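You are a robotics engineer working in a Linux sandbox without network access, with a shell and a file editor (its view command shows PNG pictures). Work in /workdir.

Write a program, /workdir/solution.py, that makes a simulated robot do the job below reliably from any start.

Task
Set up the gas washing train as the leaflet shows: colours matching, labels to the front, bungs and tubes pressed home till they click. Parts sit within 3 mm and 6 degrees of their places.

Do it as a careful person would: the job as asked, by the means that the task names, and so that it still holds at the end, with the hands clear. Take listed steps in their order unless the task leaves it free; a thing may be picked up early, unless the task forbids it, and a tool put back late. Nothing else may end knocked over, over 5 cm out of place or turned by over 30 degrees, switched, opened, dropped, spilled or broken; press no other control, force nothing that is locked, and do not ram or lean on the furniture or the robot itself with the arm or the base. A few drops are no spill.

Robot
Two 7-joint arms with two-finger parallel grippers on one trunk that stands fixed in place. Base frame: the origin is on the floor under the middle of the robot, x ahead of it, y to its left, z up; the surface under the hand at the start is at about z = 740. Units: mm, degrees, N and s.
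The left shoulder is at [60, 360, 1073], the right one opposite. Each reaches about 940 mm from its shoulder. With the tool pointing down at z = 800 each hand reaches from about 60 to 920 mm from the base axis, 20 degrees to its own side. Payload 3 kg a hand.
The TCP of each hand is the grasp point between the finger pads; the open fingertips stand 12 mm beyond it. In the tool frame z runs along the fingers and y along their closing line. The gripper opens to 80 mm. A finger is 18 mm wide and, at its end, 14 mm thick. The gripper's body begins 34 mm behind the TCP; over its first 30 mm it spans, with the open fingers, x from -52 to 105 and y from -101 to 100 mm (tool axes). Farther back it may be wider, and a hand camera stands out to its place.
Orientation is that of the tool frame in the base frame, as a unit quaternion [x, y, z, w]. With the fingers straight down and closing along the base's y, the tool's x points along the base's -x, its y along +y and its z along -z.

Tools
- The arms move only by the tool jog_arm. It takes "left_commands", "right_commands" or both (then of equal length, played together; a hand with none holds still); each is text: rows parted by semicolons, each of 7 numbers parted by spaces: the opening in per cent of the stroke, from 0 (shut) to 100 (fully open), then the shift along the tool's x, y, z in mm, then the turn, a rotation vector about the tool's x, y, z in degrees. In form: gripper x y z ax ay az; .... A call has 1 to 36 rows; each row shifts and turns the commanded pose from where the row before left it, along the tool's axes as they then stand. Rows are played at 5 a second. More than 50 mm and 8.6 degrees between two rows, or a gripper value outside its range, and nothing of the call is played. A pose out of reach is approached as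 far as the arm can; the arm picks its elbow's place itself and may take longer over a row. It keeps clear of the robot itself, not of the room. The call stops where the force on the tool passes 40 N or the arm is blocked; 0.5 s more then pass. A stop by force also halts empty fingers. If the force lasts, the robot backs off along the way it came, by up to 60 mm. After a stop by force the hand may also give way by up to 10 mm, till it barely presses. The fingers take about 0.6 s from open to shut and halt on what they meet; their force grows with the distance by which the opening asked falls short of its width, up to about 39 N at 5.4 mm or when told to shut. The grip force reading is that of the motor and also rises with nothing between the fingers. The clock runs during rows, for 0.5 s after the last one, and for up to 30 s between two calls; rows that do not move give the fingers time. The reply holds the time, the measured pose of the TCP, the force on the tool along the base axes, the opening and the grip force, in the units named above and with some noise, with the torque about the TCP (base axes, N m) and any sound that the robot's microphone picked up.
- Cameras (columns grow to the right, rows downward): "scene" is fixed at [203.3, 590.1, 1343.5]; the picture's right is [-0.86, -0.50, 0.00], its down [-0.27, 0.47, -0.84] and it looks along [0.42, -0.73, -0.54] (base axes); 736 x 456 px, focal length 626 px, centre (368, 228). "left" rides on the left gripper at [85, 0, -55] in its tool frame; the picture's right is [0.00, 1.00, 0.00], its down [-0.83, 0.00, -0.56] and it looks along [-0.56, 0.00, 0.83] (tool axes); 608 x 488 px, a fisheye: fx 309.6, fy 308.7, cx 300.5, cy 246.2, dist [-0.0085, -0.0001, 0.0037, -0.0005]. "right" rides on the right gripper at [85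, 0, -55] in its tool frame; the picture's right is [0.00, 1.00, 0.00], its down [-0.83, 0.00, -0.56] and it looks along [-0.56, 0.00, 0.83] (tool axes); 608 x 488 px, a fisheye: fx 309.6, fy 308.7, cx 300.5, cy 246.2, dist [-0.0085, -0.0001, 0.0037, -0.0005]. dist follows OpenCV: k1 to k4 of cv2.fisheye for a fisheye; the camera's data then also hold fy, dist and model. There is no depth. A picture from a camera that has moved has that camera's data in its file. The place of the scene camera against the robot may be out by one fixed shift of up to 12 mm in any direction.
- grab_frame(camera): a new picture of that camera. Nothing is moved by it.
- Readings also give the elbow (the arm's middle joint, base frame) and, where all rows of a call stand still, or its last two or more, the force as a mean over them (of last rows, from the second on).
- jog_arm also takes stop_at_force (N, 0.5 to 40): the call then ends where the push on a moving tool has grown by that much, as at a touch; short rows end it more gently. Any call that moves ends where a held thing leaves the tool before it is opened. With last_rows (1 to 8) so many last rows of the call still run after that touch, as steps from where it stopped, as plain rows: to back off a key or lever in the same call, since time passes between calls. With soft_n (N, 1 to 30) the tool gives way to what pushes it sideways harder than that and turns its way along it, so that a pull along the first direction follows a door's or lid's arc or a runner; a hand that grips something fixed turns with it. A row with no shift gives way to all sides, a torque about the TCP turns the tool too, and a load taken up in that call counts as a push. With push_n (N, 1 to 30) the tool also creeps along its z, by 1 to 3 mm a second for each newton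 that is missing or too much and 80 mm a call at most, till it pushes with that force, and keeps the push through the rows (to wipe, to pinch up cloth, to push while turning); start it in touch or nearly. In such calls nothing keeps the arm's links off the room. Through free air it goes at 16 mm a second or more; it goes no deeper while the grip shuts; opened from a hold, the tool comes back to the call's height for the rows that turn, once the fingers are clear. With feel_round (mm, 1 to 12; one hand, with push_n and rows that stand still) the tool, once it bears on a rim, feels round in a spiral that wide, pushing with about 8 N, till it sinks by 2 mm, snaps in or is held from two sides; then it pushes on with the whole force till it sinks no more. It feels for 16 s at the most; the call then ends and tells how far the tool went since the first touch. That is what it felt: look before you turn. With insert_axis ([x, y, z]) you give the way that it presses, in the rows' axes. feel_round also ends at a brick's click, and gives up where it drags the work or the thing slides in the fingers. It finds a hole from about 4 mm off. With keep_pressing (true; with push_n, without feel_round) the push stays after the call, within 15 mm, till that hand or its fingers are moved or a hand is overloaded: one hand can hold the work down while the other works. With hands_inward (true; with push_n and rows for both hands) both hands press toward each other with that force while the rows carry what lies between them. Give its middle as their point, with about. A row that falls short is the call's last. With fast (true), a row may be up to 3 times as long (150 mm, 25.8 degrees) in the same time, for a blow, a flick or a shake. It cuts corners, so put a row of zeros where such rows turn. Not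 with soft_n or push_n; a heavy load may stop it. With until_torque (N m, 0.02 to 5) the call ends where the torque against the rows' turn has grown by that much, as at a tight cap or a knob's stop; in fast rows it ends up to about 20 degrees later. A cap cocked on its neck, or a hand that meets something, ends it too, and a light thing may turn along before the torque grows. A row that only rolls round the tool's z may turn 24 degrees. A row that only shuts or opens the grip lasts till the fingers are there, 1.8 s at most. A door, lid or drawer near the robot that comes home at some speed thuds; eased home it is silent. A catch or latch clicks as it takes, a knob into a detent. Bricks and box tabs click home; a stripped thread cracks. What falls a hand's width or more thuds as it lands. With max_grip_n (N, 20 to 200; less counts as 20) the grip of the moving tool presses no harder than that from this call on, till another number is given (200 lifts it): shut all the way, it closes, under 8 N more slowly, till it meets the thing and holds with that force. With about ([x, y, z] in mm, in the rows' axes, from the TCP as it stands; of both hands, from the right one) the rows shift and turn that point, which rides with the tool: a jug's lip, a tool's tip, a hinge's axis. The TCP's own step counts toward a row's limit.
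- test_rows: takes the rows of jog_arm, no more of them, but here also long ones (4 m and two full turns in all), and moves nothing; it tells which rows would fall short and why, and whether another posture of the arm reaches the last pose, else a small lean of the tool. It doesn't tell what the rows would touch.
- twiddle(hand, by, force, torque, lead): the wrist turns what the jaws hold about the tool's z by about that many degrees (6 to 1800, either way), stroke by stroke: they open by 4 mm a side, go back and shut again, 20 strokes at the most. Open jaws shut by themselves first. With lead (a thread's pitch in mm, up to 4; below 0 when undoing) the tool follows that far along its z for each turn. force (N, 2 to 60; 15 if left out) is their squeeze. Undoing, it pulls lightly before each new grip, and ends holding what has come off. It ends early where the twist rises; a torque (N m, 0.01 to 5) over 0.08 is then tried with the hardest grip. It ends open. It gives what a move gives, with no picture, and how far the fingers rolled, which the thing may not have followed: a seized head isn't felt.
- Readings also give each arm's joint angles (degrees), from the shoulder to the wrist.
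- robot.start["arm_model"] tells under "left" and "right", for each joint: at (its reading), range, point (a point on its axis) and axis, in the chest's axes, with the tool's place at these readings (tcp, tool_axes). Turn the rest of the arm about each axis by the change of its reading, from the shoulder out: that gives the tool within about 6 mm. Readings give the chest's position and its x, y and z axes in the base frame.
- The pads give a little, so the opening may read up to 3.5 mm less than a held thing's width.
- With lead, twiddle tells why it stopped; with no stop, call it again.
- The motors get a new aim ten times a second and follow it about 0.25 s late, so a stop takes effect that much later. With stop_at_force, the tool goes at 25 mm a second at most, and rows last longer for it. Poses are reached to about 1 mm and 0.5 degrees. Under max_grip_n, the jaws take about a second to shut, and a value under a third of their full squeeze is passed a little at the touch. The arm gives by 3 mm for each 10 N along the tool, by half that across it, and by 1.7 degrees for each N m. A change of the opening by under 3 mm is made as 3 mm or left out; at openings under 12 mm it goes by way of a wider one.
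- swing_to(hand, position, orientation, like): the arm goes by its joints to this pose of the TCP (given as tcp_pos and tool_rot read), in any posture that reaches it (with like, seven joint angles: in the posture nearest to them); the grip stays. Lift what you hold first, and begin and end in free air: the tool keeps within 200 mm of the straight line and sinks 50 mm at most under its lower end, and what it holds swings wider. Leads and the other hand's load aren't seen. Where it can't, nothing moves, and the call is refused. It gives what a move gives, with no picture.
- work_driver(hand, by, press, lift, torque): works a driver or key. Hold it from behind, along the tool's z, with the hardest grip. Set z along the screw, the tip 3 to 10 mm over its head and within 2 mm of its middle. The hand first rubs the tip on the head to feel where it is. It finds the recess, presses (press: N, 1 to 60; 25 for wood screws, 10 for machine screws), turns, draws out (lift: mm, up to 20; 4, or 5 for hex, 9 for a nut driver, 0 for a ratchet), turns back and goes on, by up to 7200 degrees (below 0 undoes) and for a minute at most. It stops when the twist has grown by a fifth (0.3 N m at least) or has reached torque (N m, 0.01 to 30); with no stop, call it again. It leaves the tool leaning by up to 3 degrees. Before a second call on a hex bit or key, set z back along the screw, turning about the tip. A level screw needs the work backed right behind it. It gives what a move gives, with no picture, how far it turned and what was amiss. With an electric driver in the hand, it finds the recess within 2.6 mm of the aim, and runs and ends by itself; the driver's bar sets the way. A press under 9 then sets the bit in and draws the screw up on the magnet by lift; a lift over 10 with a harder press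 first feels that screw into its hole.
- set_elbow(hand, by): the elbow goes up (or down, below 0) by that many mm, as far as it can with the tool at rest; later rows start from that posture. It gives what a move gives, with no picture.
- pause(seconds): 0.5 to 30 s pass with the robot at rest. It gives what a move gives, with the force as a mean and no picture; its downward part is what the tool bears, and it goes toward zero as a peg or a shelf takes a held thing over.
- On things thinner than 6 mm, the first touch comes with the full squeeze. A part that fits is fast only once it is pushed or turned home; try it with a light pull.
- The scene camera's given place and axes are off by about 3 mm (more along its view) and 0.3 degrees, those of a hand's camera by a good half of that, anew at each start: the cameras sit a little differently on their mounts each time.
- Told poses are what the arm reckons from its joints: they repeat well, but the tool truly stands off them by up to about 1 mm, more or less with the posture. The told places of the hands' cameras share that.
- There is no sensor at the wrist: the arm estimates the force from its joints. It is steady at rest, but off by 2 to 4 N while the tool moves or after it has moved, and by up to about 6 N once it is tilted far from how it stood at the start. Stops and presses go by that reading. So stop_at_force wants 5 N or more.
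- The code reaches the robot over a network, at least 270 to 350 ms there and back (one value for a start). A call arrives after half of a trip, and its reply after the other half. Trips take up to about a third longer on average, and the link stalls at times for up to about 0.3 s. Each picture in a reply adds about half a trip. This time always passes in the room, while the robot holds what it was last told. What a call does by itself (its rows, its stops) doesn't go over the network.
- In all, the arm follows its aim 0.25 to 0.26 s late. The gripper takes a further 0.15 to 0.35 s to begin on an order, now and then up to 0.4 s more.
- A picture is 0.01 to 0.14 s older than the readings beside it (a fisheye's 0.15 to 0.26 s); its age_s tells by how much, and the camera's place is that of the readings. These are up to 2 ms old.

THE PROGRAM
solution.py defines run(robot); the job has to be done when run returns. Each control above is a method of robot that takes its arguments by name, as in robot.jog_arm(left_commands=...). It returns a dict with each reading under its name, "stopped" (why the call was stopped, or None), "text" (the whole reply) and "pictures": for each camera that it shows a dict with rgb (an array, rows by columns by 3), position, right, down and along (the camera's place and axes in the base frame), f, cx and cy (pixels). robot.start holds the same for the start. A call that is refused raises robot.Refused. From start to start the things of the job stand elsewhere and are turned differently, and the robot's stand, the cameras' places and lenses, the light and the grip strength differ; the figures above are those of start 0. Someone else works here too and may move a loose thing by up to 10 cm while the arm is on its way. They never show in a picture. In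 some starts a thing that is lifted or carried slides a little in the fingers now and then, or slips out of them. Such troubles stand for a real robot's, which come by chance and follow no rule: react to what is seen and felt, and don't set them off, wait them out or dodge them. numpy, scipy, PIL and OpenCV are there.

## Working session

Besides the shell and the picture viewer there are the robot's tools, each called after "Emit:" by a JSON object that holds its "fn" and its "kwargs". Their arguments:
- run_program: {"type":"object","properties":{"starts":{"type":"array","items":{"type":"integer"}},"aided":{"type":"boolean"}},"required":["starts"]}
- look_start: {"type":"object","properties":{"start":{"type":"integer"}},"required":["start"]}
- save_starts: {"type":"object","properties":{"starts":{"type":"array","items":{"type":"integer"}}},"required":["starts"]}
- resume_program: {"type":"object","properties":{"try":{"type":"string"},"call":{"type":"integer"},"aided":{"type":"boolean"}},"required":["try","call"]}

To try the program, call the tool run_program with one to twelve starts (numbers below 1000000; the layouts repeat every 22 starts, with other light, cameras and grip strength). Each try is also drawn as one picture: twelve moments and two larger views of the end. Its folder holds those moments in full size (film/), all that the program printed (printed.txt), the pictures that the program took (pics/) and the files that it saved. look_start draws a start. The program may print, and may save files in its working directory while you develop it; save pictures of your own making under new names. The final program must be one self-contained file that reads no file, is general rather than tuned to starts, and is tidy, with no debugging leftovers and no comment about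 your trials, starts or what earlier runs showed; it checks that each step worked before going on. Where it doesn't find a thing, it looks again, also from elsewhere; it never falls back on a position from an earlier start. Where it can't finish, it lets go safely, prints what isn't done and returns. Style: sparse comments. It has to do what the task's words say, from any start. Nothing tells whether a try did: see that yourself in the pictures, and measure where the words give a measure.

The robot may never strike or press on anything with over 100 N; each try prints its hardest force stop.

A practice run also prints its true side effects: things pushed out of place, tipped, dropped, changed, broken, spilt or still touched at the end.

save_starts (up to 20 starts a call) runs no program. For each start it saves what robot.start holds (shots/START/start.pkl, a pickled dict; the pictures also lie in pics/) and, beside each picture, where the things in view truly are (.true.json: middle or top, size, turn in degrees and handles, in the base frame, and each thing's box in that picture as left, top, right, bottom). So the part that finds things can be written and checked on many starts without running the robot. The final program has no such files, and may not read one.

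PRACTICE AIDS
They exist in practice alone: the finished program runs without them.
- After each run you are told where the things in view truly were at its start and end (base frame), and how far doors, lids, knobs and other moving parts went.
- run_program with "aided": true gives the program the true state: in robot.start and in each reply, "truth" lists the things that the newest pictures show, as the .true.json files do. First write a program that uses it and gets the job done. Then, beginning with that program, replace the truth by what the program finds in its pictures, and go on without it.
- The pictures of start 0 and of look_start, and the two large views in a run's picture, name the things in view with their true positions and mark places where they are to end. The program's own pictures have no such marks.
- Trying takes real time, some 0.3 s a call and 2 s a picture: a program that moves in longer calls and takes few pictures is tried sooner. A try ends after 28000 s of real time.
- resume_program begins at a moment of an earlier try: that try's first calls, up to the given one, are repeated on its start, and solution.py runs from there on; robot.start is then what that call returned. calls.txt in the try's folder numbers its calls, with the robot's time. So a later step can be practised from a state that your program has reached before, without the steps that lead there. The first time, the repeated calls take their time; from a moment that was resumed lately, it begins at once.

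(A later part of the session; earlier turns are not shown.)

```bash
cd /workdir && cat src/a_base.py src/b_camera.py src/c_arm.py
```

```text
"""Sets up the gas washing train: bottles, bungs, link tubes, thistle funnel, drying tube."""
import collections
import contextlib
import copy
import functools
import itertools

import cv2
import numpy as np
from scipy import ndimage
from scipy.optimize import least_squares, linear_sum_assignment
from scipy.spatial.transform import Rotation

HANDS = ("left", "right")
COLOURS = ("red", "blue", "yellow")
TABLE = 740.0
X, Y, Z = np.eye(3)


def unit(v):
    return v / np.maximum(np.linalg.norm(v, axis=-1, keepdims=True), 1e-9)


def wrap(angle, period=360.0):
    return (angle + period / 2) % period - period / 2


def heading(angle):
    return np.array([np.cos(np.radians(angle)), np.sin(np.radians(angle)), 0.0])


def bearing(v):
    return float(np.degrees(np.arctan2(v[1], v[0])))


def turn(axis, angle):
    return Rotation.from_rotvec(np.radians(angle) * np.asarray(axis, float)).as_matrix()


def rotvec(matrix):
    return np.degrees(Rotation.from_matrix(matrix).as_rotvec())


def frame(position=(0, 0, 0), rotation=np.eye(3)):
    pose = np.eye(4)
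    pose[:3, :3], pose[:3, 3] = rotation, position
    return pose


def upright(x, y, z, yaw):
    return frame((x, y, z), turn(Z, yaw))


def inverse(pose):
    return frame(-pose[:3, :3].T @ pose[:3, 3], pose[:3, :3].T)


def apply(pose, points):
    return np.asarray(points, float) @ pose[:3, :3].T + pose[:3, 3]


def shifted(pose, offset):
    return frame(pose[:3, 3] + offset, pose[:3, :3])


def raised(poses, height):
    poses = np.array(poses)
    poses[..., 2, 3] += height
    return poses


def nudged(pose, x):
    """The pose moved by x[:3] and turned by the rotation vector x[3:], in its own axes."""
    return pose @ frame(x[:3], Rotation.from_rotvec(np.radians(x[3:6])).as_matrix())


def gap(a, b):
    """Distance and angle between two poses."""
    return np.linalg.norm(a[:3, 3] - b[:3, 3]), np.linalg.norm(rotvec(a[:3, :3].T @ b[:3, :3]))


def lean(pose):
    return float(np.degrees(np.arccos(np.clip(pose[2, 2], -1, 1))))


def plate(points, half_x, half_y, corner=0.0):
    """Signed distance in the plane from a rectangle with round corners."""
    x, y = np.abs(points[..., 0]) - half_x + corner, np.abs(points[..., 1]) - half_y + corner
    return np.hypot(np.maximum(x, 0), np.maximum(y, 0)) + np.minimum(np.maximum(x, y), 0) - corner


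def solid(centre, half, corner=0.0, rotation=np.eye(3)):
    """A box whose upright edges are rounded: a cylinder, if they are rounded all the way."""
    return frame(centre, rotation), np.array(half, float), corner


def distance(shape, points):
    pose, half, corner = shape
    local = (points - pose[:3, 3]) @ pose[:3, :3]
    flat, high = plate(local, half[0], half[1], corner), np.abs(local[..., 2]) - half[2]
    return np.hypot(np.maximum(flat, 0), np.maximum(high, 0)) + np.minimum(np.maximum(flat, high), 0)


# ---------------------------------------------------------------- pictures

DOWN = np.diag([-1.0, 1.0, -1.0])
MOUNT = frame((85, 0, -55), turn(Y, -34.18) @ np.array([Y, -X, Z]).T)
STRENGTHS = {"redness": (1, -1, 0), "blueness": (-1, 0, 1), "yellowness": (0.5, 0.5, -1), "warmth": (1, 0, -1),
             "red fill": (0, -1, 0), "blue fill": (-1, 0, 0), "yellow fill": (0, 0, -1), "white fill": (0, 0, 1)}
TINTS = {"red tint": (1, 0.4), "blue tint": (-0.5, 0.5), "yellow tint": (0, -1), "white tint": (-0.5, 0.5)}
TABLE_RGB = np.array([94.0, 111.0, 106.0])


def told_pose(picture):
    u, _, vt = np.linalg.svd(np.array([picture["right"], picture["down"], picture["along"]], float).T)
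    return frame(picture["position"], u @ vt)


def sample(image, pixels):
    flat = np.asarray(pixels, np.float32).reshape(-1, 2)
    flat = np.pad(flat, ((0, -len(flat) % 256), (0, 0))).reshape(-1, 256, 2)
    values = cv2.remap(image, flat, None, cv2.INTER_LINEAR, borderMode=cv2.BORDER_REPLICATE)
    values = values.reshape((-1,) + image.shape[2:])[:int(np.prod(pixels.shape[:-1]))]
    return values.reshape(pixels.shape[:-1] + image.shape[2:])


def white_balance(pictures):
    """Gains that give the bench, which fills most of these pictures, its usual tint."""
    bench = np.median(np.concatenate([p["rgb"][30:330, 120:480].reshape(-1, 3) for p in pictures]), 0)
    return TABLE_RGB / bench


class View:
    """A hand camera's picture with the camera's pose."""

    def __init__(self, picture, pose, opening=80.0, balance=np.ones(3), hand=None, mount=MOUNT):
        self.rgb = (picture["rgb"] * balance).astype(np.float32)
        self.pose, self.eye, self.opening, self.hand = pose, pose[:3, 3], opening, hand
        self.focal = np.array([picture["f"], picture["fy"]])
        self.centre = np.array([picture["cx"], picture["cy"]]) - 0.5
        self.dist = np.asarray(picture["dist"], float)
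        self.free = self.free_mask(inverse(mount))
        self.channels = {}

    def stretch(self, angle):
        k, a = self.dist, angle * angle
        return 1 + a * (k[0] + a * (k[1] + a * (k[2] + a * k[3])))

    def pixels(self, d):
        r = np.hypot(d[..., 0], d[..., 1]) + 1e-9
        angle = np.minimum(np.arctan2(r, d[..., 2]), 1.6)
        return self.centre + self.focal * d[..., :2] * (angle * self.stretch(angle) / r)[..., None]

    def project(self, points):
        return self.pixels((np.asarray(points, float) - self.eye) @ self.pose[:3, :3])

    def rays(self, pixels):
        xy = (np.asarray(pixels, float) - self.centre) / self.focal
        r = np.linalg.norm(xy, axis=-1, keepdims=True) + 1e-9
        angle = r / self.stretch(r / self.stretch(r))
        return np.concatenate([xy / r * np.sin(angle), np.cos(angle)], -1) @ self.pose[:3, :3].T

    def on_level(self, pixels, z):
        d = self.rays(pixels)
        return self.eye + d * ((z - self.eye[2]) / np.minimum(d[..., 2], -1e-3))[..., None]

    def free_mask(self, to_camera):
        """The pixels that show the room and not the gripper or the lens's dark corners."""
        h, w = self.rgb.shape[:2]
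        mask = np.zeros((h, w), np.uint8)
        cv2.circle(mask, tuple(int(c) for c in self.centre), 318, 1, -1)
        edge = [(19, y, -31) for y in np.linspace(-130, 130, 15)]
        body = np.vstack([self.pixels(apply(to_camera, edge)), [(w, h), (0, h)]])
        cv2.fillPoly(mask, [body.astype(np.int32)], 0)
        for side in (-1, 1):
            for rings in (((-1, 15.5, 12.5), (-1, 16, -7)), ((7, 16, -5), (14, 29, -24), (5, 29, -36))):
                corners = [(x, side * (self.opening / 2 + y), z)
                           for *ys, z in rings for y in ys for x in (-10.5, 10.5)]
                hull = cv2.convexHull(self.pixels(apply(to_camera, corners)).astype(np.int32))
                cv2.fillConvexPoly(mask, hull, 0)
        mask[[0, 1, -2, -1]] = 0
        mask[:, [0, 1, -2, -1]] = 0
        return mask.astype(np.float32)

    def moved(self, pose):
        """The same picture with the camera's pose given in other axes."""
        view = copy.copy(self)
        view.pose, view.eye = pose, pose[:3, 3]
        return view

    def without(self, solids):
        """The same picture with these solids masked out."""
        view = copy.copy(self)
        view.free = self.free.copy()
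        for pose, half, corner in solids:
            rim = np.array([np.clip((half[0] + 2) * heading(a) * (1 if corner == half[0] else 2), -half - 2, half + 2)
                            for a in range(0, 360, 15)])
            points = apply(pose, np.vstack([rim + z * (half[2] + 1) * Z for z in np.linspace(-1, 1, 5)]))
            cv2.fillConvexPoly(view.free, cv2.convexHull(self.project(points).astype(np.int32)), 0)
        return view

    def shows(self, pixels):
        return sample(self.free, pixels) > 0.99

    def __getitem__(self, name):
        """A channel of the picture: brightness, or how much each pixel has of a colour (0 to 1)."""
        if name not in self.channels:
            self.channels[name] = channel(self.rgb, name).astype(np.float32)
        return self.channels[name]

    def warp(self, name, points):
        """A channel's values at points of the room, and which of these points are in view."""
        pixels = self.project(points)
        return sample(self.rgb if name == "rgb" else self[name], pixels), self.shows(pixels)


def ramp(value, low, high):
    return np.clip((value - low) / (high - low), 0, 1)


def channel(rgb, name):
    """Brightness, the strength of a colour (for edges), or how surely a pixel is of a colour (0 to 1)."""
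    if name == "light":
        return np.log(rgb.mean(2) + 12)
    if name == "pallor":
        return np.log(rgb[..., 2] + 12)
    if name == "dark":
        light = cv2.GaussianBlur(channel(rgb, "light"), (0, 0), 0.7)
        return ramp(cv2.morphologyEx(light, cv2.MORPH_BLACKHAT, np.ones((15, 15))), 0.08, 0.45)
    if name == "glint":
        pallor = cv2.GaussianBlur(channel(rgb, "pallor"), (0, 0), 1.0)
        return ramp(cv2.morphologyEx(pallor, cv2.MORPH_TOPHAT, np.ones((13, 13))), 0.03, 0.2)
    if name in STRENGTHS:
        return rgb @ np.float32(STRENGTHS[name]) / 100
    red, green, blue = np.moveaxis(np.log(cv2.GaussianBlur(rgb, (0, 0), 0.7) + 6), 2, 0)
    r, b = red - green, blue - green
    if name in TINTS:
        return TINTS[name][0] * r + TINTS[name][1] * b
    if name == "red":
        return ramp(r - 0.7 * np.abs(b), 0.05, 0.6)
    if name == "blue":
        return ramp(np.minimum(b, -r), 0.06, 0.42)
    if name == "yellow":
        return ramp(-b - 1.5 * np.abs(r - 0.1), 0.22, 0.65)
    if name == "wood":
        return ramp(r, 0.0, 0.12) * ramp(-b, 0.05, 0.18) * ramp(-b - 1.5 * r, 0.45, 0.3) * ramp(r + b, 0.3, 0.15)
    if name == "white":
        return ramp(np.hypot(r - 0.02, b + 0.02), 0.24, 0.1)
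    if name == "bench":
        return ramp(np.abs(r + 0.2), 0.14, 0.09) * ramp(np.abs(b + 0.03), 0.2, 0.13)
    raise KeyError(name)


def floor_grid(xs, ys, z):
    return np.stack(np.broadcast_arrays(np.asarray(xs)[:, None], np.asarray(ys)[None, :], z), -1)


# ---------------------------------------------------------------- fitting outlines to edges

def segment(a, b, outward, count, trim=0.12):
    """Points along an edge, its direction, and the direction toward the brighter side."""
    a, b = np.asarray(a, float), np.asarray(b, float)
    points = a + np.linspace(trim, 1 - trim, count)[:, None] * (b - a)
    return np.stack([points, np.tile(unit(b - a), (count, 1)), np.tile(outward, (count, 1))])


def circle(centre, radius, sign, count, start=0.0, end=360.0):
    a = np.radians(np.linspace(start, end, count, endpoint=False) + (end - start) / count / 2)
    radial = np.stack([np.cos(a), np.sin(a), 0 * a], 1)
    return np.stack([np.asarray(centre) + radius * radial, np.cross(Z, radial), sign * radial])


def bore(centre, eye, count=14):
    """The dark part of a chamfered hole in a level face as seen from the eye, darker inside."""
    outline = circle((0, 0, 0), 3.05, 1, count)
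    points = outline[0] + 0.8 * (eye - centre) / (eye - centre)[2] * (1, 1, 0)
    outline[0] = centre + points * np.minimum(4.2 / np.linalg.norm(points, axis=1, keepdims=True), 1)
    return outline


def rod_outline(a, b, radius_a, radius_b, eye, count=6):
    """The silhouette of a round rod as seen from the eye, brighter inside."""
    axis = unit(b - a)
    side = unit(np.cross(axis, eye - a))
    toward = np.cross(side, axis)
    graze = np.arccos(np.clip(radius_a / ((eye - a) @ toward), 0, 0.99))
    lines = [segment(a + radius_a * n, b + radius_b * n, -n, count)
             for n in (np.cos(graze) * toward + k * np.sin(graze) * side for k in (-1, 1))]
    for end, radius, out in ((a, radius_a, -axis), (b, radius_b, axis)):
        sweep = np.linspace(-0.8, 0.8, count)[:, None]
        angle = np.pi - sweep * (np.pi - graze) if (eye - end) @ out > 0 else sweep * graze
        radial = np.cos(angle) * toward + np.sin(angle) * side
        lines.append(np.stack([end + radius * radial, np.cross(axis, radial), -unit(radial + out)]))
    return np.concatenate(lines, 1)


def placed(outline, pose):
    return np.stack([apply(pose, outline[0]), outline[1] @ pose[:3, :3].T, outline[2] @ pose[:3, :3].T])


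def find_edges(view, name, outline, reach, floor, masked=True):
    """For each outline point, the strongest rise of a channel across it, within reach pixels."""
    points, tangent, outward = outline
    at = view.project(points)
    along = unit(view.project(points + 0.2 * tangent) - at)
    normal = np.stack([-along[:, 1], along[:, 0]], 1)
    normal *= np.sign(((view.project(points + 0.2 * outward) - at) * normal).sum(1))[:, None]
    steps = np.arange(-reach - 1, reach + 1.01, 0.5)
    line = at[:, None] + steps[None, :, None] * normal[:, None]
    profile = sum(sample(view[name], line + w * along[:, None]) for w in (-1, 0, 1)) / 3
    slope = 2 * ndimage.gaussian_filter1d(profile, 1.6, axis=1, order=1)
    best = (slope * np.exp(-0.35 * (steps / reach) ** 2))[:, 2:-2].argmax(1) + 2
    low, peak, high = (slope[np.arange(len(at)), best + k] for k in (-1, 0, 1))
    offset = steps[best] + 0.5 * np.clip(0.5 * (low - high) / np.minimum(low - 2 * peak + high, -1e-9), -1, 1)
    seen = (view.shows(at) if masked else np.ones(len(at), bool)) & np.isfinite(floor)
    good = seen & (peak > floor) & (peak >= 0.97 * np.maximum(low, high))
    return at + offset[:, None] * normal, normal, good, seen


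def fit_outline(views, outlines, start, spread, reaches=(8, 4, 2)):
    """Adjusts the numbers x till outlines(x, view), a list of (channel, floor, outline), lie on edges.

    Returns x and the share of the points in view that ended on an edge."""
    def forgive_strays(z):
        on_edge = np.arange(len(z)) < len(z) - len(start)
        return np.where(on_edge, [np.log1p(z), 1 / (1 + z), -1 / (1 + z) ** 2], [z, 1 + 0 * z, 0 * z])

    x, share = np.array(start, float), 0.0
    for reach in reaches:
        found = [[find_edges(v, name, outline, reach, floor, v.hand is not None)
                  for name, floor, outline in outlines(x, v)] for v in views]

        def misfit(x):
            parts = [((view.project(outline[0][good]) - at[good]) * normal[good]).sum(1)
                     for view, edges in zip(views, found)
                     for (_, _, outline), (at, normal, good, _) in zip(outlines(x, view), edges)]
            return np.concatenate(parts + [0.3 * (x - start) / spread])

        result = least_squares(misfit, x, loss=forgive_strays, f_scale=max(0.4, reach / 5), max_nfev=12)
        seen = sum(edge[3].sum() for edges in found for edge in edges)
        x, share = result.x, (np.abs(result.fun[:-len(x)]) < 0.9).sum() / max(seen, 12)
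    return x, share


def calibrate_mount(pictures, opening):
    """The camera's true place on the gripper, from where the black finger pads lie in its pictures."""
    a, b, c, d, e, f = np.array([(8.8, 9.12, 9.72), (8.8, -0.8, 9.39), (8.8, 9.4, -5.43), (8.8, 8.1, -5.83),
                                 (-8.8, 8.42, -5.44), (-8.8, 0.1, -5.47)]) + opening / 2 * Y
    pad = np.concatenate([segment(a, b, Z, 8, 0.15), segment(a, c, Y, 12, 0.15),
                          segment(d, e, Y, 12, 0.15), segment(e, f, -X, 6, 0.15)], 1)
    pads = np.concatenate([pad, pad * (1, -1, 1)], 1)

    def mount(x):
        return nudged(MOUNT, (x[0], x[1], x[2], 0, 0, x[3]))

    x, share = fit_outline([View(p, MOUNT) for p in pictures],
                           lambda x, _: [("light", 0.04, placed(pads, MOUNT @ inverse(mount(x))))],
                           np.zeros(4), np.array([5, 5, 5, 0.3]), (14, 8, 4, 2))
    return mount(x) if share > 0.6 else MOUNT


# ---------------------------------------------------------------- arms

def tool_rotation(yaw, tilt=(0.0, 0.0, 0.0)):
    """Fingers down, turned by yaw about the vertical, then tilted by a level rotation vector."""
    return Rotation.from_rotvec(np.radians(tilt)).as_matrix() @ turn(Z, yaw) @ DOWN


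def yaw_and_tilt(rotation):
    axis = np.cross(-Z, rotation[:, 2])
    tilt = unit(axis) * np.degrees(np.arctan2(np.linalg.norm(axis), -rotation[2, 2]))
    return bearing(Rotation.from_rotvec(-np.radians(tilt)).as_matrix() @ -rotation[:, 0]), tilt


def between(a, b, step, laps=0):
    """Poses from a (left out) to b, no farther apart than step, with laps extra whole turns of the wrist."""
    (yaw0, tilt0), (yaw1, tilt1) = yaw_and_tilt(a[:3, :3]), yaw_and_tilt(b[:3, :3])
    spin, shift = wrap(yaw1 - yaw0) + 360 * laps, b[:3, 3] - a[:3, 3]
    count = int(np.ceil(max(np.linalg.norm(shift) / step, (abs(spin) + np.linalg.norm(tilt1 - tilt0)) / 8.0, 1)))
    return [frame(a[:3, 3] + s * shift, tool_rotation(yaw0 + s * spin, tilt0 + s * (tilt1 - tilt0)))
            for s in np.arange(1, count + 1) / count]


def through(corners, step):
    return [pose for a, b in zip(corners, corners[1:]) for pose in between(a, b, step)]


class Kinematics:
    def __init__(self, model, chest):
        self.zero = np.array(model["at"])
        self.low, self.high = (np.array(model["range"]) + (5, -5)).T
        self.low[[3, 5]] = 30, 6  # a straight elbow or wrist is singular
        self.points = apply(chest, model["point"])
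        self.axes = unit(np.array(model["axis"]) @ chest[:3, :3].T)
        self.tool = chest @ frame(model["tcp"], Rotation.from_matrix(np.array(model["tool_axes"]).T).as_matrix())
        self.shoulder = self.points[0]

    def forward(self, q):
        """Tool poses, joint points and joint axes for rows of joint angles."""
        change = np.radians(q - self.zero)
        rotation, origin = np.tile(np.eye(3), (len(q), 1, 1)), np.zeros((len(q), 3))
        points, axes = np.empty((2, len(q), 7, 3))
        for j, (point, axis) in enumerate(zip(self.points, self.axes)):
            points[:, j], axes[:, j] = origin + rotation @ point, rotation @ axis
            k, a = np.cross(np.eye(3), axis), change[:, j, None, None]
            rotation = rotation @ (np.eye(3) + np.sin(a) * k + (1 - np.cos(a)) * (k @ k))
            origin = points[:, j] - rotation @ point
        poses = np.tile(np.eye(4), (len(q), 1, 1))
        poses[:, :3, :3], poses[:, :3, 3] = rotation @ self.tool[:3, :3], origin + rotation @ self.tool[:3, 3]
        return poses, points, axes

    def seeds(self, poses):
        wrist = poses[:, :3, 3] - 200 * poses[:, :3, 2] - self.shoulder
        q = np.tile([0.0, 25, 0, 105, 0, 50, 0], (len(poses), 1))
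        q[:, 0] = np.degrees(np.arctan2(wrist[:, 1], wrist[:, 0])) * self.axes[0, 2]
        now = self.forward(q)[0]
        left = np.einsum("nji,njk->nik", now[:, :3, :3], poses[:, :3, :3])
        spin = np.degrees(np.arctan2(left[:, 1, 0] - left[:, 0, 1], left[:, 0, 0] + left[:, 1, 1]))
        middle = (self.low[6] + self.high[6]) / 2
        q[:, 6] = middle + wrap(spin * np.sign(self.axes[6] @ self.tool[:3, 2]) - middle)
        return q

    def step(self, poses, q, wish):
        """Joint angles nearer to the poses by the least change from the wished one, and how far off q was."""
        now, points, axes = self.forward(q)
        spin = Rotation.from_matrix(poses[:, :3, :3] @ now[:, :3, :3].transpose(0, 2, 1)).as_rotvec()
        error = np.hstack([(poses[:, :3, 3] - now[:, :3, 3]) / 300, spin])
        jac = np.concatenate([np.cross(axes, now[:, None, :3, 3] - points) / 300, axes], 2).transpose(0, 2, 1)
        need = error - np.einsum("nij,nj->ni", jac, wish)
        gram = jac @ jac.transpose(0, 2, 1) + 1e-3 * np.eye(6)
        move = wish + np.einsum("nij,ni->nj", jac, np.linalg.solve(gram, need[..., None])[..., 0])
        move /= np.maximum(np.abs(move).max(1, keepdims=True) / 0.35, 1)
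        return np.clip(q + np.degrees(move), self.low, self.high), np.linalg.norm(error, axis=1)

    def solve(self, poses, q=None, rounds=22):
        """Joint angles with the elbow up for each pose, and how awkward they are (inf: out of reach)."""
        poses = np.asarray(poses)
        q = self.seeds(poses) if q is None else np.array(q, float)
        for k in range(rounds):
            q, error = self.step(poses, q, np.radians(q) * (0, 0, -0.3, 0, 0, 0, 0) * (k < rounds - 4))
        margin = np.minimum(q - self.low, self.high - q)
        cost = (ramp(margin, np.array([15, 15, 15, 22, 15, 18, 12]), 0) ** 2).sum(1) + (q[:, 4] / 90) ** 2
        return q, np.where(error < 0.004, cost, np.inf)

    def follow(self, q, path):
        """The joint angles along a path if the elbow is kept up; None if the arm can't follow it."""
        rows = [np.array(q, float)]
        for pose in path[1::2] + path[-1:]:
            q, cost = self.solve([pose], rows[-1:], 8)
            if not np.isfinite(cost[0]):
                return None
            rows.append(q[0])
        return np.array(rows)

    def drift(self, q, path):
        """The joint angles along a path as the arm picks them itself, and how far they swing the elbow sideways."""
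        rows = [np.array([q], float)]
        for pose in path:
            rows.append(self.step(pose[None], rows[-1], np.zeros((1, 7)))[0])
        points = self.forward(np.vstack(rows))[1] - self.shoulder
        return np.vstack(rows), np.abs((points[:, 3] * unit(np.cross(Z, points[:, 4]))).sum(1))


class Arm:
    def __init__(self, robot, name, readings):
        self.robot, self.name, self.readings = robot, name, readings
        self.side = 1 if name == "left" else -1
        start = robot.start
        self.kinematics = Kinematics(start["arm_model"][name],
                                     frame(start["chest position"], np.array(start["chest axes"]).T))
        self.aim = self.pose
        self.opening = 80.0 if self.width > 78 else self.width
        self.told_mount = inverse(self.pose) @ told_pose(start["pictures"][name])
        self.mount, self.balance = MOUNT, np.ones(3)
        self.heard = ""

    @property
    def pose(self):
        rotation = Rotation.from_quat(self.readings[self.name + "_tool_rot"]).as_matrix()
        return frame(self.readings[self.name + "_tcp_pos"], rotation)

    @property
    def width(self):
        return self.readings[self.name + "_width"]

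    @property
    def joints(self):
        return np.array(self.readings[self.name + "_joint angles"])

    @property
    def force(self):
        return np.array(self.readings[self.name + "_contact_force"])

    def note(self, reply):
        self.readings.update(reply)
        self.heard += " " + str(reply.get("heard") or "")
        return reply.get("stopped")

    def play(self, path, **options):
        """Moves through the poses, one a row. Returns why the move was stopped, or None."""
        for first in range(0, len(path), 36):
            rows, poses = [], [self.aim] + path[first:first + 36]
            for a, b in zip(poses, poses[1:]):
                step = inverse(a) @ b
                values = [self.opening / 0.8, *step[:3, 3], *rotvec(step[:3, :3])]
                rows.append(" ".join(f"{v:.3f}" for v in values))
            stopped = self.note(self.robot.jog_arm(**{self.name + "_commands": ";".join(rows)}, **options))
            self.track(poses, stopped or "push_n" in options)
            if stopped:
                return stopped
        return None

    def track(self, poses, cut_short):
        """Keeps the estimate of the commanded pose, from which the next rows start, in step with the arm."""
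        now, aim = self.pose, poses[-1]
        distance, angle = gap(now, aim)
        if cut_short or distance > 3 or angle > 1.5:
            nearest = min(poses, key=lambda pose: sum(gap(pose, now)))
            self.aim = frame(now[:3, 3], (nearest if gap(nearest, now)[1] < 1 else now)[:3, :3])
        elif gap(poses[0], aim)[0] > 1:
            error = inverse(aim) @ now
            self.aim = nudged(aim, np.r_[0.4 * error[:3, 3], 0.15 * rotvec(error[:3, :3])])
        else:
            self.aim = aim

    def sweep(self, path, room):
        """Plays a path through free air, raising the elbow again where it drifts aside or runs out of room."""
        while path:
            q, sway = self.kinematics.drift(self.joints, path)
            astray = (sway > 70) | ((sway > 12) & (room(q) < 0))
            count = min(max(np.argmax(np.r_[astray[1:], True]), 3), len(path))
            stopped = self.play(path[:count])
            if stopped:
                return stopped
            path = path[count:]
            if path or astray[count] or sway[count] > 45:
                self.raise_elbow()
        return None

    def raise_elbow(self):
        q, cost = self.kinematics.solve([self.aim], [self.joints])
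        if np.isfinite(cost[0]):
            with contextlib.suppress(self.robot.Refused):
                self.note(self.robot.swing_to(hand=self.name, position=self.aim[:3, 3].tolist(), like=q[0].tolist(),
                                              orientation=Rotation.from_matrix(self.aim[:3, :3]).as_quat().tolist()))

    def move(self, pose, step=35.0, **options):
        return self.play(between(self.aim, pose, step), **options)

    def settle(self, pose, point):
        """Takes out most of what is left of the error at a point of the tool's frame."""
        miss = apply(pose, point) - apply(self.pose, point)
        if np.linalg.norm(miss) > 0.6:
            self.play([shifted(self.aim, 0.7 * miss)])

    def rest(self, rows=3, **options):
        return self.play([self.aim] * rows, **options)

    def grip(self, opening, **options):
        was_holding = self.opening == 0
        self.opening = float(np.clip(opening, 0, 80))
        self.rest(3, **options)
        if was_holding and gap(self.aim, self.pose)[0] > 1:
            self.aim = frame(self.pose[:3, 3], self.aim[:3, :3])

    def picture(self):
        return self.robot.grab_frame(camera=self.name)["pictures"][self.name]

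    def view(self, picture=None):
        picture = picture or self.picture()
        pose = told_pose(picture) @ inverse(self.told_mount) @ self.mount
        return View(picture, pose, self.width, self.balance, self.name, self.mount)
```

```bash
cd /workdir && cat src/d_find.py && sed -n 1,200p src/e_parts.py
```

```text
# ---------------------------------------------------------------- finding things

def mosaic(views, name, points):
    """A channel at points of the room, as a mean over the views in which near ones count most."""
    total, weight = 0.0, 0.0
    for view in views:
        value, seen = view.warp(name, points)
        share = seen * (300 / np.maximum(np.linalg.norm(points - view.eye, axis=-1), 200)) ** 3
        total, weight = total + share * value, weight + share
    return (total / (weight + 0.03)).astype(np.float32)


def match(image, grid, pattern, size, yaws=(0.0,), count=1, apart=30.0):
    """The best places (score, x, y, yaw) for a pattern, which gives masks of what is on and off it."""
    step = grid[1, 0, 0] - grid[0, 0, 0]
    span = step * np.arange(-int(size / step), int(size / step) + 1)
    best, best_yaw = np.full(image.shape, -9.0), np.zeros(image.shape)
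    for yaw in yaws:
        on, off = pattern(floor_grid(span, span, 0) @ turn(Z, yaw))
        score = cv2.filter2D(image, -1, (on / on.sum() - off / off.sum()).astype(np.float32))
        best_yaw[score > best] = yaw
        best = np.maximum(best, score)
    peaks = []
    for _ in range(count):
        at = np.unravel_index(best.argmax(), best.shape)
        peaks.append((best[at], grid[at][0], grid[at][1], best_yaw[at]))
        best[np.linalg.norm(grid - grid[at], axis=-1) < apart] = -9
    return peaks


def patch(half_x, half_y, corner=0.0, band=10.0):
    def pattern(points):
        distance = plate(points, half_x, half_y, corner)
        return distance < 0, (distance > 1) & (distance < band)
    return pattern


def nearest_views(views, point, count):
    """The views that show a point from nearest."""
    showing = [v for v in views if v.shows(v.project([point]))[0]]
    return sorted(showing, key=lambda v: np.linalg.norm(v.eye - point))[:count]


def fit_level(views, outlines, pose, spread=(10, 10, 5), reaches=(8, 4, 2)):
    """Fits outlines(pose, view) by shifting the pose level and turning it about the vertical."""
    def moved(x):
        return frame(pose[:3, 3] + (x[0], x[1], 0), turn(Z, x[2]) @ pose[:3, :3])

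    x, share = fit_outline(views, lambda x, view: outlines(moved(x), view), np.zeros(3), np.array(spread), reaches)
    return moved(x), share


def rectangle(centre, half_x, half_y, sign, counts):
    corners = np.asarray(centre) + np.array([(1, -1, 0), (1, 1, 0), (-1, 1, 0), (-1, -1, 0)]) * (half_x, half_y, 0)
    return np.concatenate([segment(corners[k], corners[(k + 1) % 4], sign * out, counts[k % 2])
                           for k, out in enumerate((X, Y, -X, -Y))], 1)


def tray_outlines(pose, view):
    pockets = np.concatenate([rectangle((x, 0, 23), 25.75, 25.75, 1, (7, 7)) for x in (-90, 0, 90)], 1)
    return [("light", 0.02, placed(pockets, pose))]


def rack_outlines(pose, view):
    return [("warmth", 0.03, placed(rectangle((0, 0, 86), 168, 12, -1, (4, 30)), pose))]


class Bench:
    """What stays put: tray, rack, leaflet, side wall and whatever else stands about."""

    def __init__(self, views, tray=None):
        self.grid = grid = floor_grid(np.arange(300, 1130, 3.0), np.arange(-720, 720, 3.0), TABLE)
        self.covered = covered = self.hidden(views, grid)
        wood = covered * ramp(mosaic(views, "wood", grid), 0.2, 0.6)
        across = np.arange(-130, -50, 1.5)

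        def best(image, pattern, size, outlines=None):
            score, x, y, yaw = match(image, grid, pattern, size, across)[0]
            pose = upright(x, y, TABLE, yaw)
            if outlines:
                pose, _ = fit_level(nearest_views(views, pose[:3, 3], 5), outlines, pose, (3, 3, 2), (4, 2))
            self.sureness = min(self.sureness, score)
            return pose

        def easel(points):
            on, off = patch(210, 96, band=15)(points)
            return on & (points[..., 1] < -30), off & (points[..., 1] < -30)

        self.sureness = 1.0
        self.tray = best(wood, patch(152, 40), 175, tray_outlines) if tray is None else tray
        self.rack = best(wood * ~self.under(self.tray, 154, 41), patch(170, 30), 190, rack_outlines)
        covered[self.under(self.tray, 162, 50) | self.under(self.rack, 180, 40)] = 0
        self.leaflet = best(covered, easel, 255)
        covered[self.under(self.leaflet, 222, 200)] *= grid[self.under(self.leaflet, 222, 200)][:, 0] < self.leaflet[0, 3] - 150
        self.wall = grid[0, np.argmax(covered[35:165].mean(0) < 0.5), 1]
        covered[grid[..., 1] < self.wall + 15] = 0
        self.clutter = []

    @staticmethod
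    def hidden(views, points, grounds=("bench",)):
        """1 where no view looks past a point at one of these grounds."""
        seen = [np.prod(view.warp(ground, points), 0) for view in views for ground in grounds]
        return 1 - np.max(seen, 0).astype(np.float32)

    def under(self, pose, half_x, half_y):
        return plate(apply(inverse(pose), self.grid), half_x, half_y) < 0

    def note_clutter(self, views, parts):
        """Takes what covers the bench and is no part of the job for an obstacle."""
        covered = self.covered > 0.5
        for part in parts:
            if part.pose is not None:
                covered &= ~self.under(upright(*part.pose[:3, 3], 0), 36, 36)
        covered &= (self.grid[..., 0] > 380) & (self.grid[..., 0] < 1000) & (self.grid[..., 1] < 560)
        labels, count = ndimage.label(ndimage.binary_opening(ndimage.binary_closing(covered), np.ones((4, 4))))
        for k in range(1, count + 1):
            cells = self.grid[labels == k]
            (x, y), (length, width), yaw = cv2.minAreaRect(cells[:, :2].astype(np.float32))
            half = (length / 2 + 3, width / 2 + 3, self.height(views, cells))
            self.clutter.append(solid((x, y, TABLE), half, 0, turn(Z, yaw)))

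    def height(self, views, cells):
        """The height over these cells at which the views stop agreeing on what they see there."""
        heights = np.arange(0, 160, 10.0)
        points = cells + heights[:, None, None] * Z
        colours, seen = map(np.array, zip(*(view.warp("rgb", points) for view in nearest_views(views, cells.mean(0), 5))))
        colours = np.ma.array(np.log(colours + 12), mask=np.repeat(~seen[..., None], 3, -1))
        agreed = np.abs(colours - colours.mean(0)).max((0, 3)).filled(0) < 0.25
        count = (agreed & (self.hidden(views, points, ("bench", "wood")) > 0.5)).sum(1)
        return heights[np.argmax(np.r_[(count < 0.3 * np.maximum.accumulate(count))[:-1], True])] + 5

    def solids(self):
        tray = [solid((0, 0, 11.5), (135, 40, 11.5)), solid((0, 0, 4), (153, 40, 4))]
        rack = [solid((0, 0, 2.5), (171, 31, 2.5)), solid((0, 0, 75), (169, 12, 11)),
                solid((-164, 0, 40), (5, 12, 40)), solid((164, 0, 40), (5, 12, 40))]
        leaflet = [solid(apply(frame((0, -100, 0), turn(X, -30)), (0, 40, 155)), (211, 40, 155), 0, turn(X, -30))]
        groups = ((self.tray, tray), (self.rack, rack), (self.leaflet, leaflet),
                  (np.eye(4), [solid((600, self.wall - 200, 1000), (900, 200, 900))] + self.clutter))
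        return [(pose @ own, half, corner) for pose, shapes in groups for own, half, corner in shapes]


# ---------------------------------------------------------------- parts

def search_grid(near, step, z):
    if near is None:
        return floor_grid(np.arange(330, 1000, step), np.arange(-520, 480, step), z)
    span = np.arange(-140, 140, step)
    return floor_grid(near[0] + span, near[1] + span, z)


def pointing(axis):
    """A rotation whose z is the axis and whose y is level."""
    side = unit(np.cross(Z, axis) + 1e-6 * Y)
    return np.array([np.cross(side, axis), side, axis]).T


def hold(point, yaw, pitch=0.0, roll=0.0):
    """A tool pose from above, leaning by pitch about its closing line and by roll across it."""
    return frame(point, tool_rotation(yaw) @ turn(X, roll) @ turn(Y, pitch))


def all_round(most):
    """Tool rotations from above, with any yaw and leaning any way by up to most degrees, and how far they lean."""
    for angle in range(0, most + 1, 6):
        for way, yaw in itertools.product(np.linspace(0, 360, min(angle + 1, 24), endpoint=False), range(0, 360, 8)):
            yield tool_rotation(yaw, angle * heading(way)), angle


class Part:
    """A part's shape, how to find it and how to hold it. Its z points up when it is in place."""
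    rods, round, lift, tip, firm = (), False, 30, (0, 0, 0), 0
    play = (3, 0.2, 3, 1, 4, 1)

    def __init__(self, name, colour, place, seats=()):
        self.name, self.colour, self.place, self.seats = name, colour, place, seats
        self.pose, self.done, self.shifts = None, False, 0

    @functools.cache
    def grasp_table(self, fitting):
        """The tool's poses in the part's frame, the widths between the pads, and the costs."""
        return [np.array(column) for column in zip(*self.grasps(fitting))]

    def solids_at(self, pose):
        return [(pose @ own, half, corner) for own, half, corner in self.solids]

    def outlines(self, pose, view):
        eye = apply(inverse(pose), view.eye)
        lines = [rod_outline(np.array(a, float), np.array(b, float), radius, radius, eye) for a, b, radius in self.rods]
        return [(self.colour + " tint", 0.015, placed(np.concatenate(lines, 1), pose))]

    def held_outlines(self, pose, view):
        return self.outlines(pose, view)

    def fit(self, views, pose):
        return fit_level(views, self.outlines, pose, reaches=(12, 6, 3, 2))

    def refit(self, views, bench):
        return self.fit(views, self.pose)

    def shown(self, view, pose):
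        """The share of the part's plainer outlines in view that lies on or near an edge."""
        hits, count = 0, 0
        for name, floor, outline in (line for line in self.outlines(pose, view) if line[1] > 0.01):
            at, normal, good, seen = find_edges(view, name, outline, 4, floor)
            hits += (good & (np.linalg.norm(at - view.project(outline[0]), axis=1) < 2.5)).sum()
            count += seen.sum()
        return hits / count if count > 8 else 1.0

    def fit_held(self, views, grasp, more=lambda pose, view: []):
        """The grasp as it truly is, from views given in the tool's frame."""
        def pose(x):
            return nudged(np.eye(4), x) @ inverse(grasp)

        def outlines(x, view):  # x[6] lets blur thicken the outline, which else would pass for nearness
            return [(name, floor, np.stack([points + x[6] * inward, along, inward]))
                    for name, floor, (points, along, inward) in self.held_outlines(pose(x), view)] + more(pose(x), view)

        x, share = fit_outline(views, outlines, np.zeros(7), np.r_[self.play, 3] / 3, (16, 8, 4, 2))
        return inverse(pose(x)), share

    def find(self, views, bench, near=None):
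        """The part's pose, or None if the views don't show it."""
        guess = self.guess(views, bench, near)
        if guess is None:
            return None
        pose, share = self.fit(nearest_views(views, guess[:3, 3], 4), guess)
        return pose if share > 0.3 else guess

    def home(self, tray, views=()):
        """Where the part goes, from what it goes into, which the views (if any) show."""
        pose = tray @ self.place
        if all(seat.done for seat, _ in self.seats):
            points = [seat.opening(views, x) for seat, x in self.seats]
            pose[:2, 3] = np.mean(points, 0)[:2]
            if len(points) == 2:
                pose[:3, :3] = turn(Z, bearing(points[1] - points[0]))
        return pose

    def resting(self, x, y, yaw):
        """The part's pose when it is put down on the bench; None if it can't be."""
        return None


class Bottle(Part):
    """Origin under its foot; the label faces -y."""
    solids = [solid((0, 0, 30), (25, 25, 30), 6), solid((0, 0, 63), (25, 25, 5), 25), solid((0, 0, 74), (22, 22, 10), 22)]
    catches, hover = (17,), 35

    def grasps(self, fitting):
        for pitch in (0, -15, 15, -30, 30):
            yield hold(57 * Z + pitch / 3.5 * Y, 90, pitch), 50, abs(pitch) / 12
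        for yaw, pitch in itertools.product(range(0, 360, 10), range(-36, 37, 6)) if not fitting else ():
            yield hold(80 * Z, yaw, pitch), 43, 1 + abs(pitch) / 12

    def resting(self, x, y, yaw):
        return upright(x, y, TABLE, yaw)

    def home(self, tray, views=()):
        def outlines(pose, view):
            return [("light", 0.02, placed(rectangle((0, 0, 17), 25.75, 25.75, 1, (14, 14)), pose))]

        pose = tray @ self.place
        seen, share = fit_level(views, outlines, pose, (2, 2, 0.05), (4, 2)) if views else (pose, 0)
        return seen if share > 0.3 else pose

    def opening(self, views, x):
        if views:
            pose, share = self.fit(views, self.pose)
            if share > 0.3 and gap(pose, self.pose)[0] < 3:
                self.pose = pose
        return self.pose[:3, 3]

    def guess(self, views, bench, near):
        def ring(points):
            r = np.linalg.norm(points, axis=-1)
            return np.abs(r - 19) < 2.2, (r < 12) | (np.abs(r - 25.5) < 2.5)

        grid = search_grid(near, 2.0, TABLE + 81)
        rims = [(x, y) for score, x, y, _ in match(mosaic(views, "dark", grid), grid, ring, 30, count=4, apart=45)
                if score > 0.27]
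        if not rims:
            return None
        yaws = np.arange(0, 360, 4.0)
        labels = np.array([[self.label_scores(views, rim, yaws, colour) for rim in rims] for colour in COLOURS])
        colours, chosen = linear_sum_assignment(labels.max(2), maximize=True)
        for colour, k in zip(colours, chosen):
            if COLOURS[colour] == self.colour:
                return upright(*rims[k], TABLE, yaws[labels[colour, k].argmax()])
        return None

    @staticmethod
    def label_scores(views, rim, yaws, colour):
        """How well a label of this colour shows on the bottle, for each way it may be turned."""
        spots = [(x, -25.2, z) for x in (-12, -4, 4, 12, -21, 21) for z in (33, 43, 53)]
        points = np.array([apply(upright(*rim, TABLE, yaw), spots) for yaw in yaws])
        normals, middle = np.array([heading(yaw - 90) for yaw in yaws]), np.array([*rim, TABLE + 43])
        total, weight = np.zeros((2, len(yaws)))
        for view in nearest_views(views, middle, 8):
            value, seen = view.warp(colour, points)
            facing = normals @ unit(view.eye - middle)
            share = seen.mean(1) * np.maximum(facing - 0.1, -0.15 * facing)
            total += share * (value[:, :12].mean(1) - 0.7 * value[:, 12:].mean(1))
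            weight += share
        return total / (weight + 0.1)

    def outlines(self, pose, view):
        label = placed(rectangle((0, 0, 0), 16, 14, -1, (9, 10)), pose @ frame((0, -25.2, 43), turn(X, 90)))
        facing = -unit(view.eye - apply(pose, (0, -25, 43))) @ pose[:3, 1]
        return [("light", 0.03, placed(circle((0, 0, 80.3), 21.4, 1, 30), pose)),
                (self.colour + "ness", 0.015 if facing > 0.15 else np.inf, label)]

    def held_outlines(self, pose, view):
        return self.outlines(pose, view)[1:]

    def fit(self, views, pose):
        return fit_level(views, self.outlines, pose, (10, 10, 10), (8, 4, 2))


class Bung(Part):
    """Origin in the middle of its top; the off-centre hole lies along x."""
    solids = [solid((0, 0, -13), (19.6, 19.6, 13), 19.6)]
    catches, hover, play = (12,), 30, (1.5, 0.3, 3, 1, 4, 6)

    def grasps(self, fitting):
        for yaw, pitch in itertools.product(range(0, 360, 15), (0, -15, 15, -30, 30)[:3 if fitting else 5]):
            yield hold((2 + abs(pitch) / 10) * Z, yaw, pitch), 39, abs(pitch) / 5 + abs(wrap(yaw - 90)) / 150

    def resting(self, x, y, yaw):
        return upright(x, y, TABLE + 26, yaw)

    def opening(self, views, x):
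        if views:
            pose, share = fit_level(views, lambda p, view: self.outlines(p, view, (x,)), self.pose, (2, 2, 2), (5, 3, 2))
            if share > 0.3 and gap(pose, self.pose)[0] < 3:
                self.pose = pose
        return apply(self.pose, x * X)

    @staticmethod
    def bare(points, margin):
```

```bash
cd /workdir && sed -n 200,400p src/e_parts.py
```

```text
    def bare(points, margin):
        """Which points of the top's plane lie this far inside the rim and off the holes."""
        middle, aside = (np.linalg.norm(points[..., :2] - (x, 0), axis=-1) for x in (0, 11))
        return np.minimum(19.6 - middle, np.minimum(middle, aside) - 4) > margin

    def guess(self, views, bench, near):
        grid = search_grid(near, 3.0, TABLE + 26)
        score, x, y, _ = match(mosaic(views, self.colour, grid), grid, patch(19, 19, 19, 12), 33)[0]
        return upright(x, y, TABLE + 26, 0) if score > 0.35 else None

    def outlines(self, pose, view, holes=(0, 11)):
        eye = apply(inverse(pose), view.eye)
        lines = [circle((0, 0, 0), 19.6, -1, 32)] + [bore(x * X, eye) for x in holes]
        return [(self.colour + "ness", 0.03, placed(np.concatenate(lines, 1), pose))]

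    def held_outlines(self, pose, view):
        """The rubber is squashed along the fingers' closing line."""
        squash = max(37.3 - view.opening, 0) / 39
        eye, squashed = apply(inverse(pose), view.eye), frame(pose[:3, 3], np.diag(1 - squash * np.array([0.25, 1, 0])) @ pose[:3, :3])
        holes = np.concatenate([bore(x * X, eye) for x in (0, 11)], 1)
        return [(self.colour + " fill", 0.03, placed(rod_outline(-26 * Z, 0 * Z, 16.7, 19.6, eye, 10), squashed)),
                ("light", 0.03, placed(holes, squashed))]

    def fit(self, views, pose):
        pose, _ = fit_level(views, lambda p, view: self.outlines(p, view, ()), pose, reaches=(10, 5))
        yaws = np.arange(0, 360, 3.0)
        spots = np.array([11 * heading(a) for a in yaws])[:, None] + circle((0, 0, 0), 2, 1, 6)[0]
        strength = mosaic(views, self.colour + "ness", apply(pose, spots)).mean(1)
        return fit_level(views, self.outlines, pose @ upright(0, 0, 0, yaws[strength.argmin()]), reaches=(3, 2))


class Tube(Part):
    """A glass part, whose tip goes into the last of its seats first."""

    def tip_outlines(self, pose, view, top, with_end):
        """The glass tip in front of the bung, whose pose is top. Its middle is clear: only the walls show its end."""
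        eye, tip = apply(inverse(pose), view.eye), np.array(self.tip, float)
        sides = rod_outline(tip, tip + 28 * Z, 3, 3, eye, 10)[:, :20] * np.array([1, 1, -1])[:, None, None]
        near = bearing(eye - tip)
        ends = [(tip + 3 * heading(near + a), heading(near + 90), -Z) for a in (-60, -54, -48, 48, 54, 60)]
        outline = placed(np.concatenate([sides, np.stack(ends, 1)], 1) if with_end else sides, pose)
        points, eye = apply(inverse(top), outline[0]), apply(inverse(top), view.eye)
        behind = eye + (points - eye) * eye[2] / (eye[2] - points[:, 2:])
        return [(self.seats[-1][0].colour, np.where(Bung.bare(behind, 1.5), 0.03, np.inf), outline)]


class Link(Tube):
    """Origin in the middle of its sleeve; the long leg hangs at +x."""
    rods = (((-24, 0, 0), (24, 0, 0), 5.9), ((39.5, 0, -30), (39.5, 0, -24), 5), ((-39.5, 0, -30), (-39.5, 0, -24), 5))
    solids = [solid((0, 0, 0), (6, 6, 42.5), 6, turn(Y, 90)), solid((39.5, 0, -54), (4, 4, 54), 4),
              solid((-39.5, 0, -30), (4, 4, 30), 4)]
    catches, hover, lift, tip = (78, 30), 96, 93, (39.5, 0, -108)
    firm, play = 31, (1.5, 0.15, 1.5, 4, 4, 0.7)

    def grasps(self, fitting):
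        """With the camera on the short leg's side, the hand has to lean aside for it to see the long one."""
        for yaw, pitch, roll in itertools.product((180, 0), (0, -15, 15, -30, 30), range(-40, 41, 10)):
            pose = hold((0, 0, 0), yaw, pitch, roll)
            if yaw or abs(roll) >= 20:
                yield shifted(pose, -2 * pose[:3, 2]), 12, abs(pitch) / 12 + abs(roll) / 20 + 0.7 * (yaw == 0)

    def guess(self, views, bench, near):
        grid = search_grid(near, 2.0, TABLE + 116)
        score, x, y, yaw = match(mosaic(views, self.colour, grid), grid, patch(24, 6), 38, np.arange(-130, -50, 4.0))[0]
        return upright(x, y, TABLE + 116, yaw) if score > 0.3 else None


class DryingTube(Tube):
    """Origin under its collar."""
    rods, round = (((0, 0, 0), (0, 0, 6), 5.2),), True
    solids = [solid((0, 0, 4.5), (4, 4, 34.5), 4), solid((0, 0, 56.5), (9, 9, 17.5), 9)]
    catches, hover, lift, tip, play = (30,), 74, 45, (0, 0, -30), (1, 0.2, 0.5, 2, 4, 2)

    def grasps(self, fitting):
        for yaw, pitch in itertools.product(range(0, 360, 30), (0, -15, 15, -30, 30, -45, 45)):
            yield hold(59 * Z, yaw, pitch), 17.5, abs(pitch) / 15

    def guess(self, views, bench, near):
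        feet = apply(bench.rack, np.arange(-160, 160, 1.0)[:, None] * X + 86 * Z)

        def around(name, height, radius):
            return mosaic(views, name, feet[:, None] + circle((0, 0, height), radius, 1, 8)[0]).mean(1)

        score = (around("white", 5, 3.5) - around("white", 0, 10)) * around("white", 72, 4)
        return frame(feet[score.argmax()], bench.rack[:3, :3]) if score.max() > 0.1 else None

    def held_outlines(self, pose, view):
        return [("pallor", 0.03, self.outlines(pose, view)[0][2])]

    def fit(self, views, pose):
        return fit_level(views, self.outlines, pose, (10, 10, 0.01), (5, 3, 2))


class Funnel(Tube):
    """Origin under its collar; the bulb lies along z."""
    rods, round = (((0, 0, 0), (0, 0, 6), 5.2),), True
    solids = [solid((0, 0, -16), (3, 3, 62), 3), solid((0, 0, 3), (5.2, 5.2, 3), 5.2),
              solid((0, 0, 50), (10, 10, 4), 10), solid((0, 0, 65), (15.5, 15.5, 12), 15.5)]
    catches, hover, tip, play = (78,), 122, (0, 0, -78), (2, 0.3, 2, 3, 3, 3)

    def grasps(self, fitting):
        """To be fitted, it is held by the bulb so that the hand's camera sees the tip; else any way that holds."""
        lying = np.array([-Z, Y, X]) @ turn(Y, 5)

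        def grasp(rotation, along, height, width, cost):
            """The fingers reach as far round the part as the bench lets them."""
            sunk = np.abs(rotation[2]) @ (9, width / 2 + 18, 12) - (height - 2)
            back = max(sunk / -rotation[2, 2], 2)
            if back < (9.5 if width > 20 else 13):
                yield frame(along * Z - back * lying @ rotation[:, 2], lying @ rotation), width, cost + back / 10

        for roll, pitch in itertools.product((0, -5, 5), (42, 38)):
            cost = abs(roll) / 10 + (42 - pitch) / 4 + 2 * (not fitting)
            yield from grasp(turn(X, roll) @ DOWN @ turn(Y, pitch), 62, 15.5, 31, cost)
        for rotation, angle in all_round(42) if not fitting else ():
            skew = np.degrees(np.arcsin(abs(rotation[0, 1])))
            if skew < 62:
                yield from grasp(rotation, 62, 15.5, 31 + 4 * min(skew // 16, 2), (skew / 35) ** 2 + angle / 20)
            for along, width in ((3, 10), (-25, 6), (-45, 6), (-60, 6)) if skew < 14 else ():
                yield from grasp(rotation, along, 9.8 + along * 0.087, width, 2 - along / 25 + angle / 10 + skew / 7)

    def resting(self, x, y, yaw):
        return frame((x, y, TABLE + 10.1), pointing(np.cos(0.087) * heading(yaw) + np.sin(0.087) * Z))

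    def guess(self, views, bench, near):
        spots = []
        for z in TABLE + np.arange(9, 36, 8.0):
            grid = search_grid(near, 2.5, z)
            peaks = match(mosaic(views, "red", grid), grid, patch(5, 5, 5, 9), 15, count=5)
            spots += [(score, x, y, z) for score, x, y, _ in peaks if score > 0.1]
        collars = []
        for _, *spot in sorted(spots, reverse=True):
            if len(collars) < 4 and all(np.linalg.norm(spot - c) > 25 for c in collars):
                collars.append(np.array(spot))
        score, pose = max((self.along_stem(nearest_views(views, c, 6), c) for c in collars),
                          key=lambda found: found[0], default=(0, None))
        return pose if score > 0.22 else None

    @staticmethod
    def along_stem(views, collar):
        """Looks for the pale stem through a red spot and for the bulb at its end. Returns a score and the pose."""
        span = np.arange(-7, 7.1, 1.0)
        cloud = collar + np.stack(np.meshgrid(span, span, span), -1).reshape(-1, 3)
        redness = mosaic(views, "red", cloud)
        collar = np.average(cloud, 0, np.maximum(redness - 0.7 * redness.max(), 0) + 1e-9)
        axes = np.array([np.cos(p) * heading(a) + np.sin(p) * Z
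                         for a in np.arange(0, 360, 2.0) for p in np.radians(np.arange(-19, 24, 3.0))])
        sides = unit(np.cross(Z, axes))

        def glint(along, across):
            return mosaic(views, "glint", collar + np.asarray(along)[:, None, None] * axes + across * sides).mean(0)

        stem, bulb = np.r_[np.arange(-78, -8, 6.0), np.arange(9, 42, 6.0)], np.arange(52, 72, 6.0)
        score = glint(stem, 0) - (glint(stem, -8) + glint(stem, 8)) / 2
        score += sum(glint(bulb, k) - glint(-bulb, k) for k in (-11, -7, 7, 11)) / 8
        sunk = TABLE - collar[2] + np.maximum(15.5 - 62 * axes[:, 2], 3 + 81 * axes[:, 2])
        score -= 0.04 * np.maximum(sunk - 2, 0)
        best = score.argmax()
        return score[best] * redness.max(), frame(collar - 3 * axes[best], pointing(axes[best]))

    def outlines(self, pose, view):
        eye = apply(inverse(pose), view.eye)
        stem = [rod_outline(a * Z, b * Z, 2.3, 2.3, eye, n)[:, :2 * n] for a, b, n in ((-84, 2, 14), (6, 46, 6))]
        return super().outlines(pose, view) + [("pallor", 0.006, placed(np.concatenate(stem, 1), pose))]

    def refit(self, views, bench):
        guess = self.guess(views, bench, self.pose[:3, 3]) if len(views) == 2 else None
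        return self.fit(views, self.pose if guess is None else guess)

    def fit(self, views, pose):
        x, share = fit_outline(views, lambda x, view: self.outlines(nudged(pose, np.r_[x, 0]), view),
                               np.zeros(5), np.array([2, 3, 3, 2, 1]), (5, 3, 2))
        pose = nudged(pose, np.r_[x, 0])
        aloft = apply(pose, [62 * Z, self.tip])[:, 2] - TABLE - (15.5, 3)
        if aloft.max() < 6:
            return fit_level(views, self.outlines, self.resting(*pose[:2, 3], bearing(pose[:, 2])), (2, 2, 1), (3, 2))
        return raised(frame(pose[:3, 3], pointing(pose[:3, 2])), max(-aloft.min(), 0)), share


def parts_list():
    """The parts in the leaflet's order, each with its place in the tray's frame and the openings it goes into."""
    bottles = [Bottle(c + " bottle", c, frame((x, 0, 6))) for c, x in zip(COLOURS, (-90, 0, 90))]
    red, blue, yellow = [Bung(b.colour + " bung", b.colour, raised(b.place, 98), [(b, 0)]) for b in bottles]
    return bottles + [red, blue, yellow,
                      Link("blue link tube", "blue", frame((-39.5, 0, 134)), [(red, 11), (blue, 0)]),
                      Link("yellow link tube", "yellow", frame((50.5, 0, 134)), [(blue, 11), (yellow, 0)]),
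                      Funnel("thistle funnel", "red", frame((-90, 0, 104)), [(red, 0)]),
                      DryingTube("drying tube", "white", frame((101, 0, 104)), [(yellow, 11)])]
```

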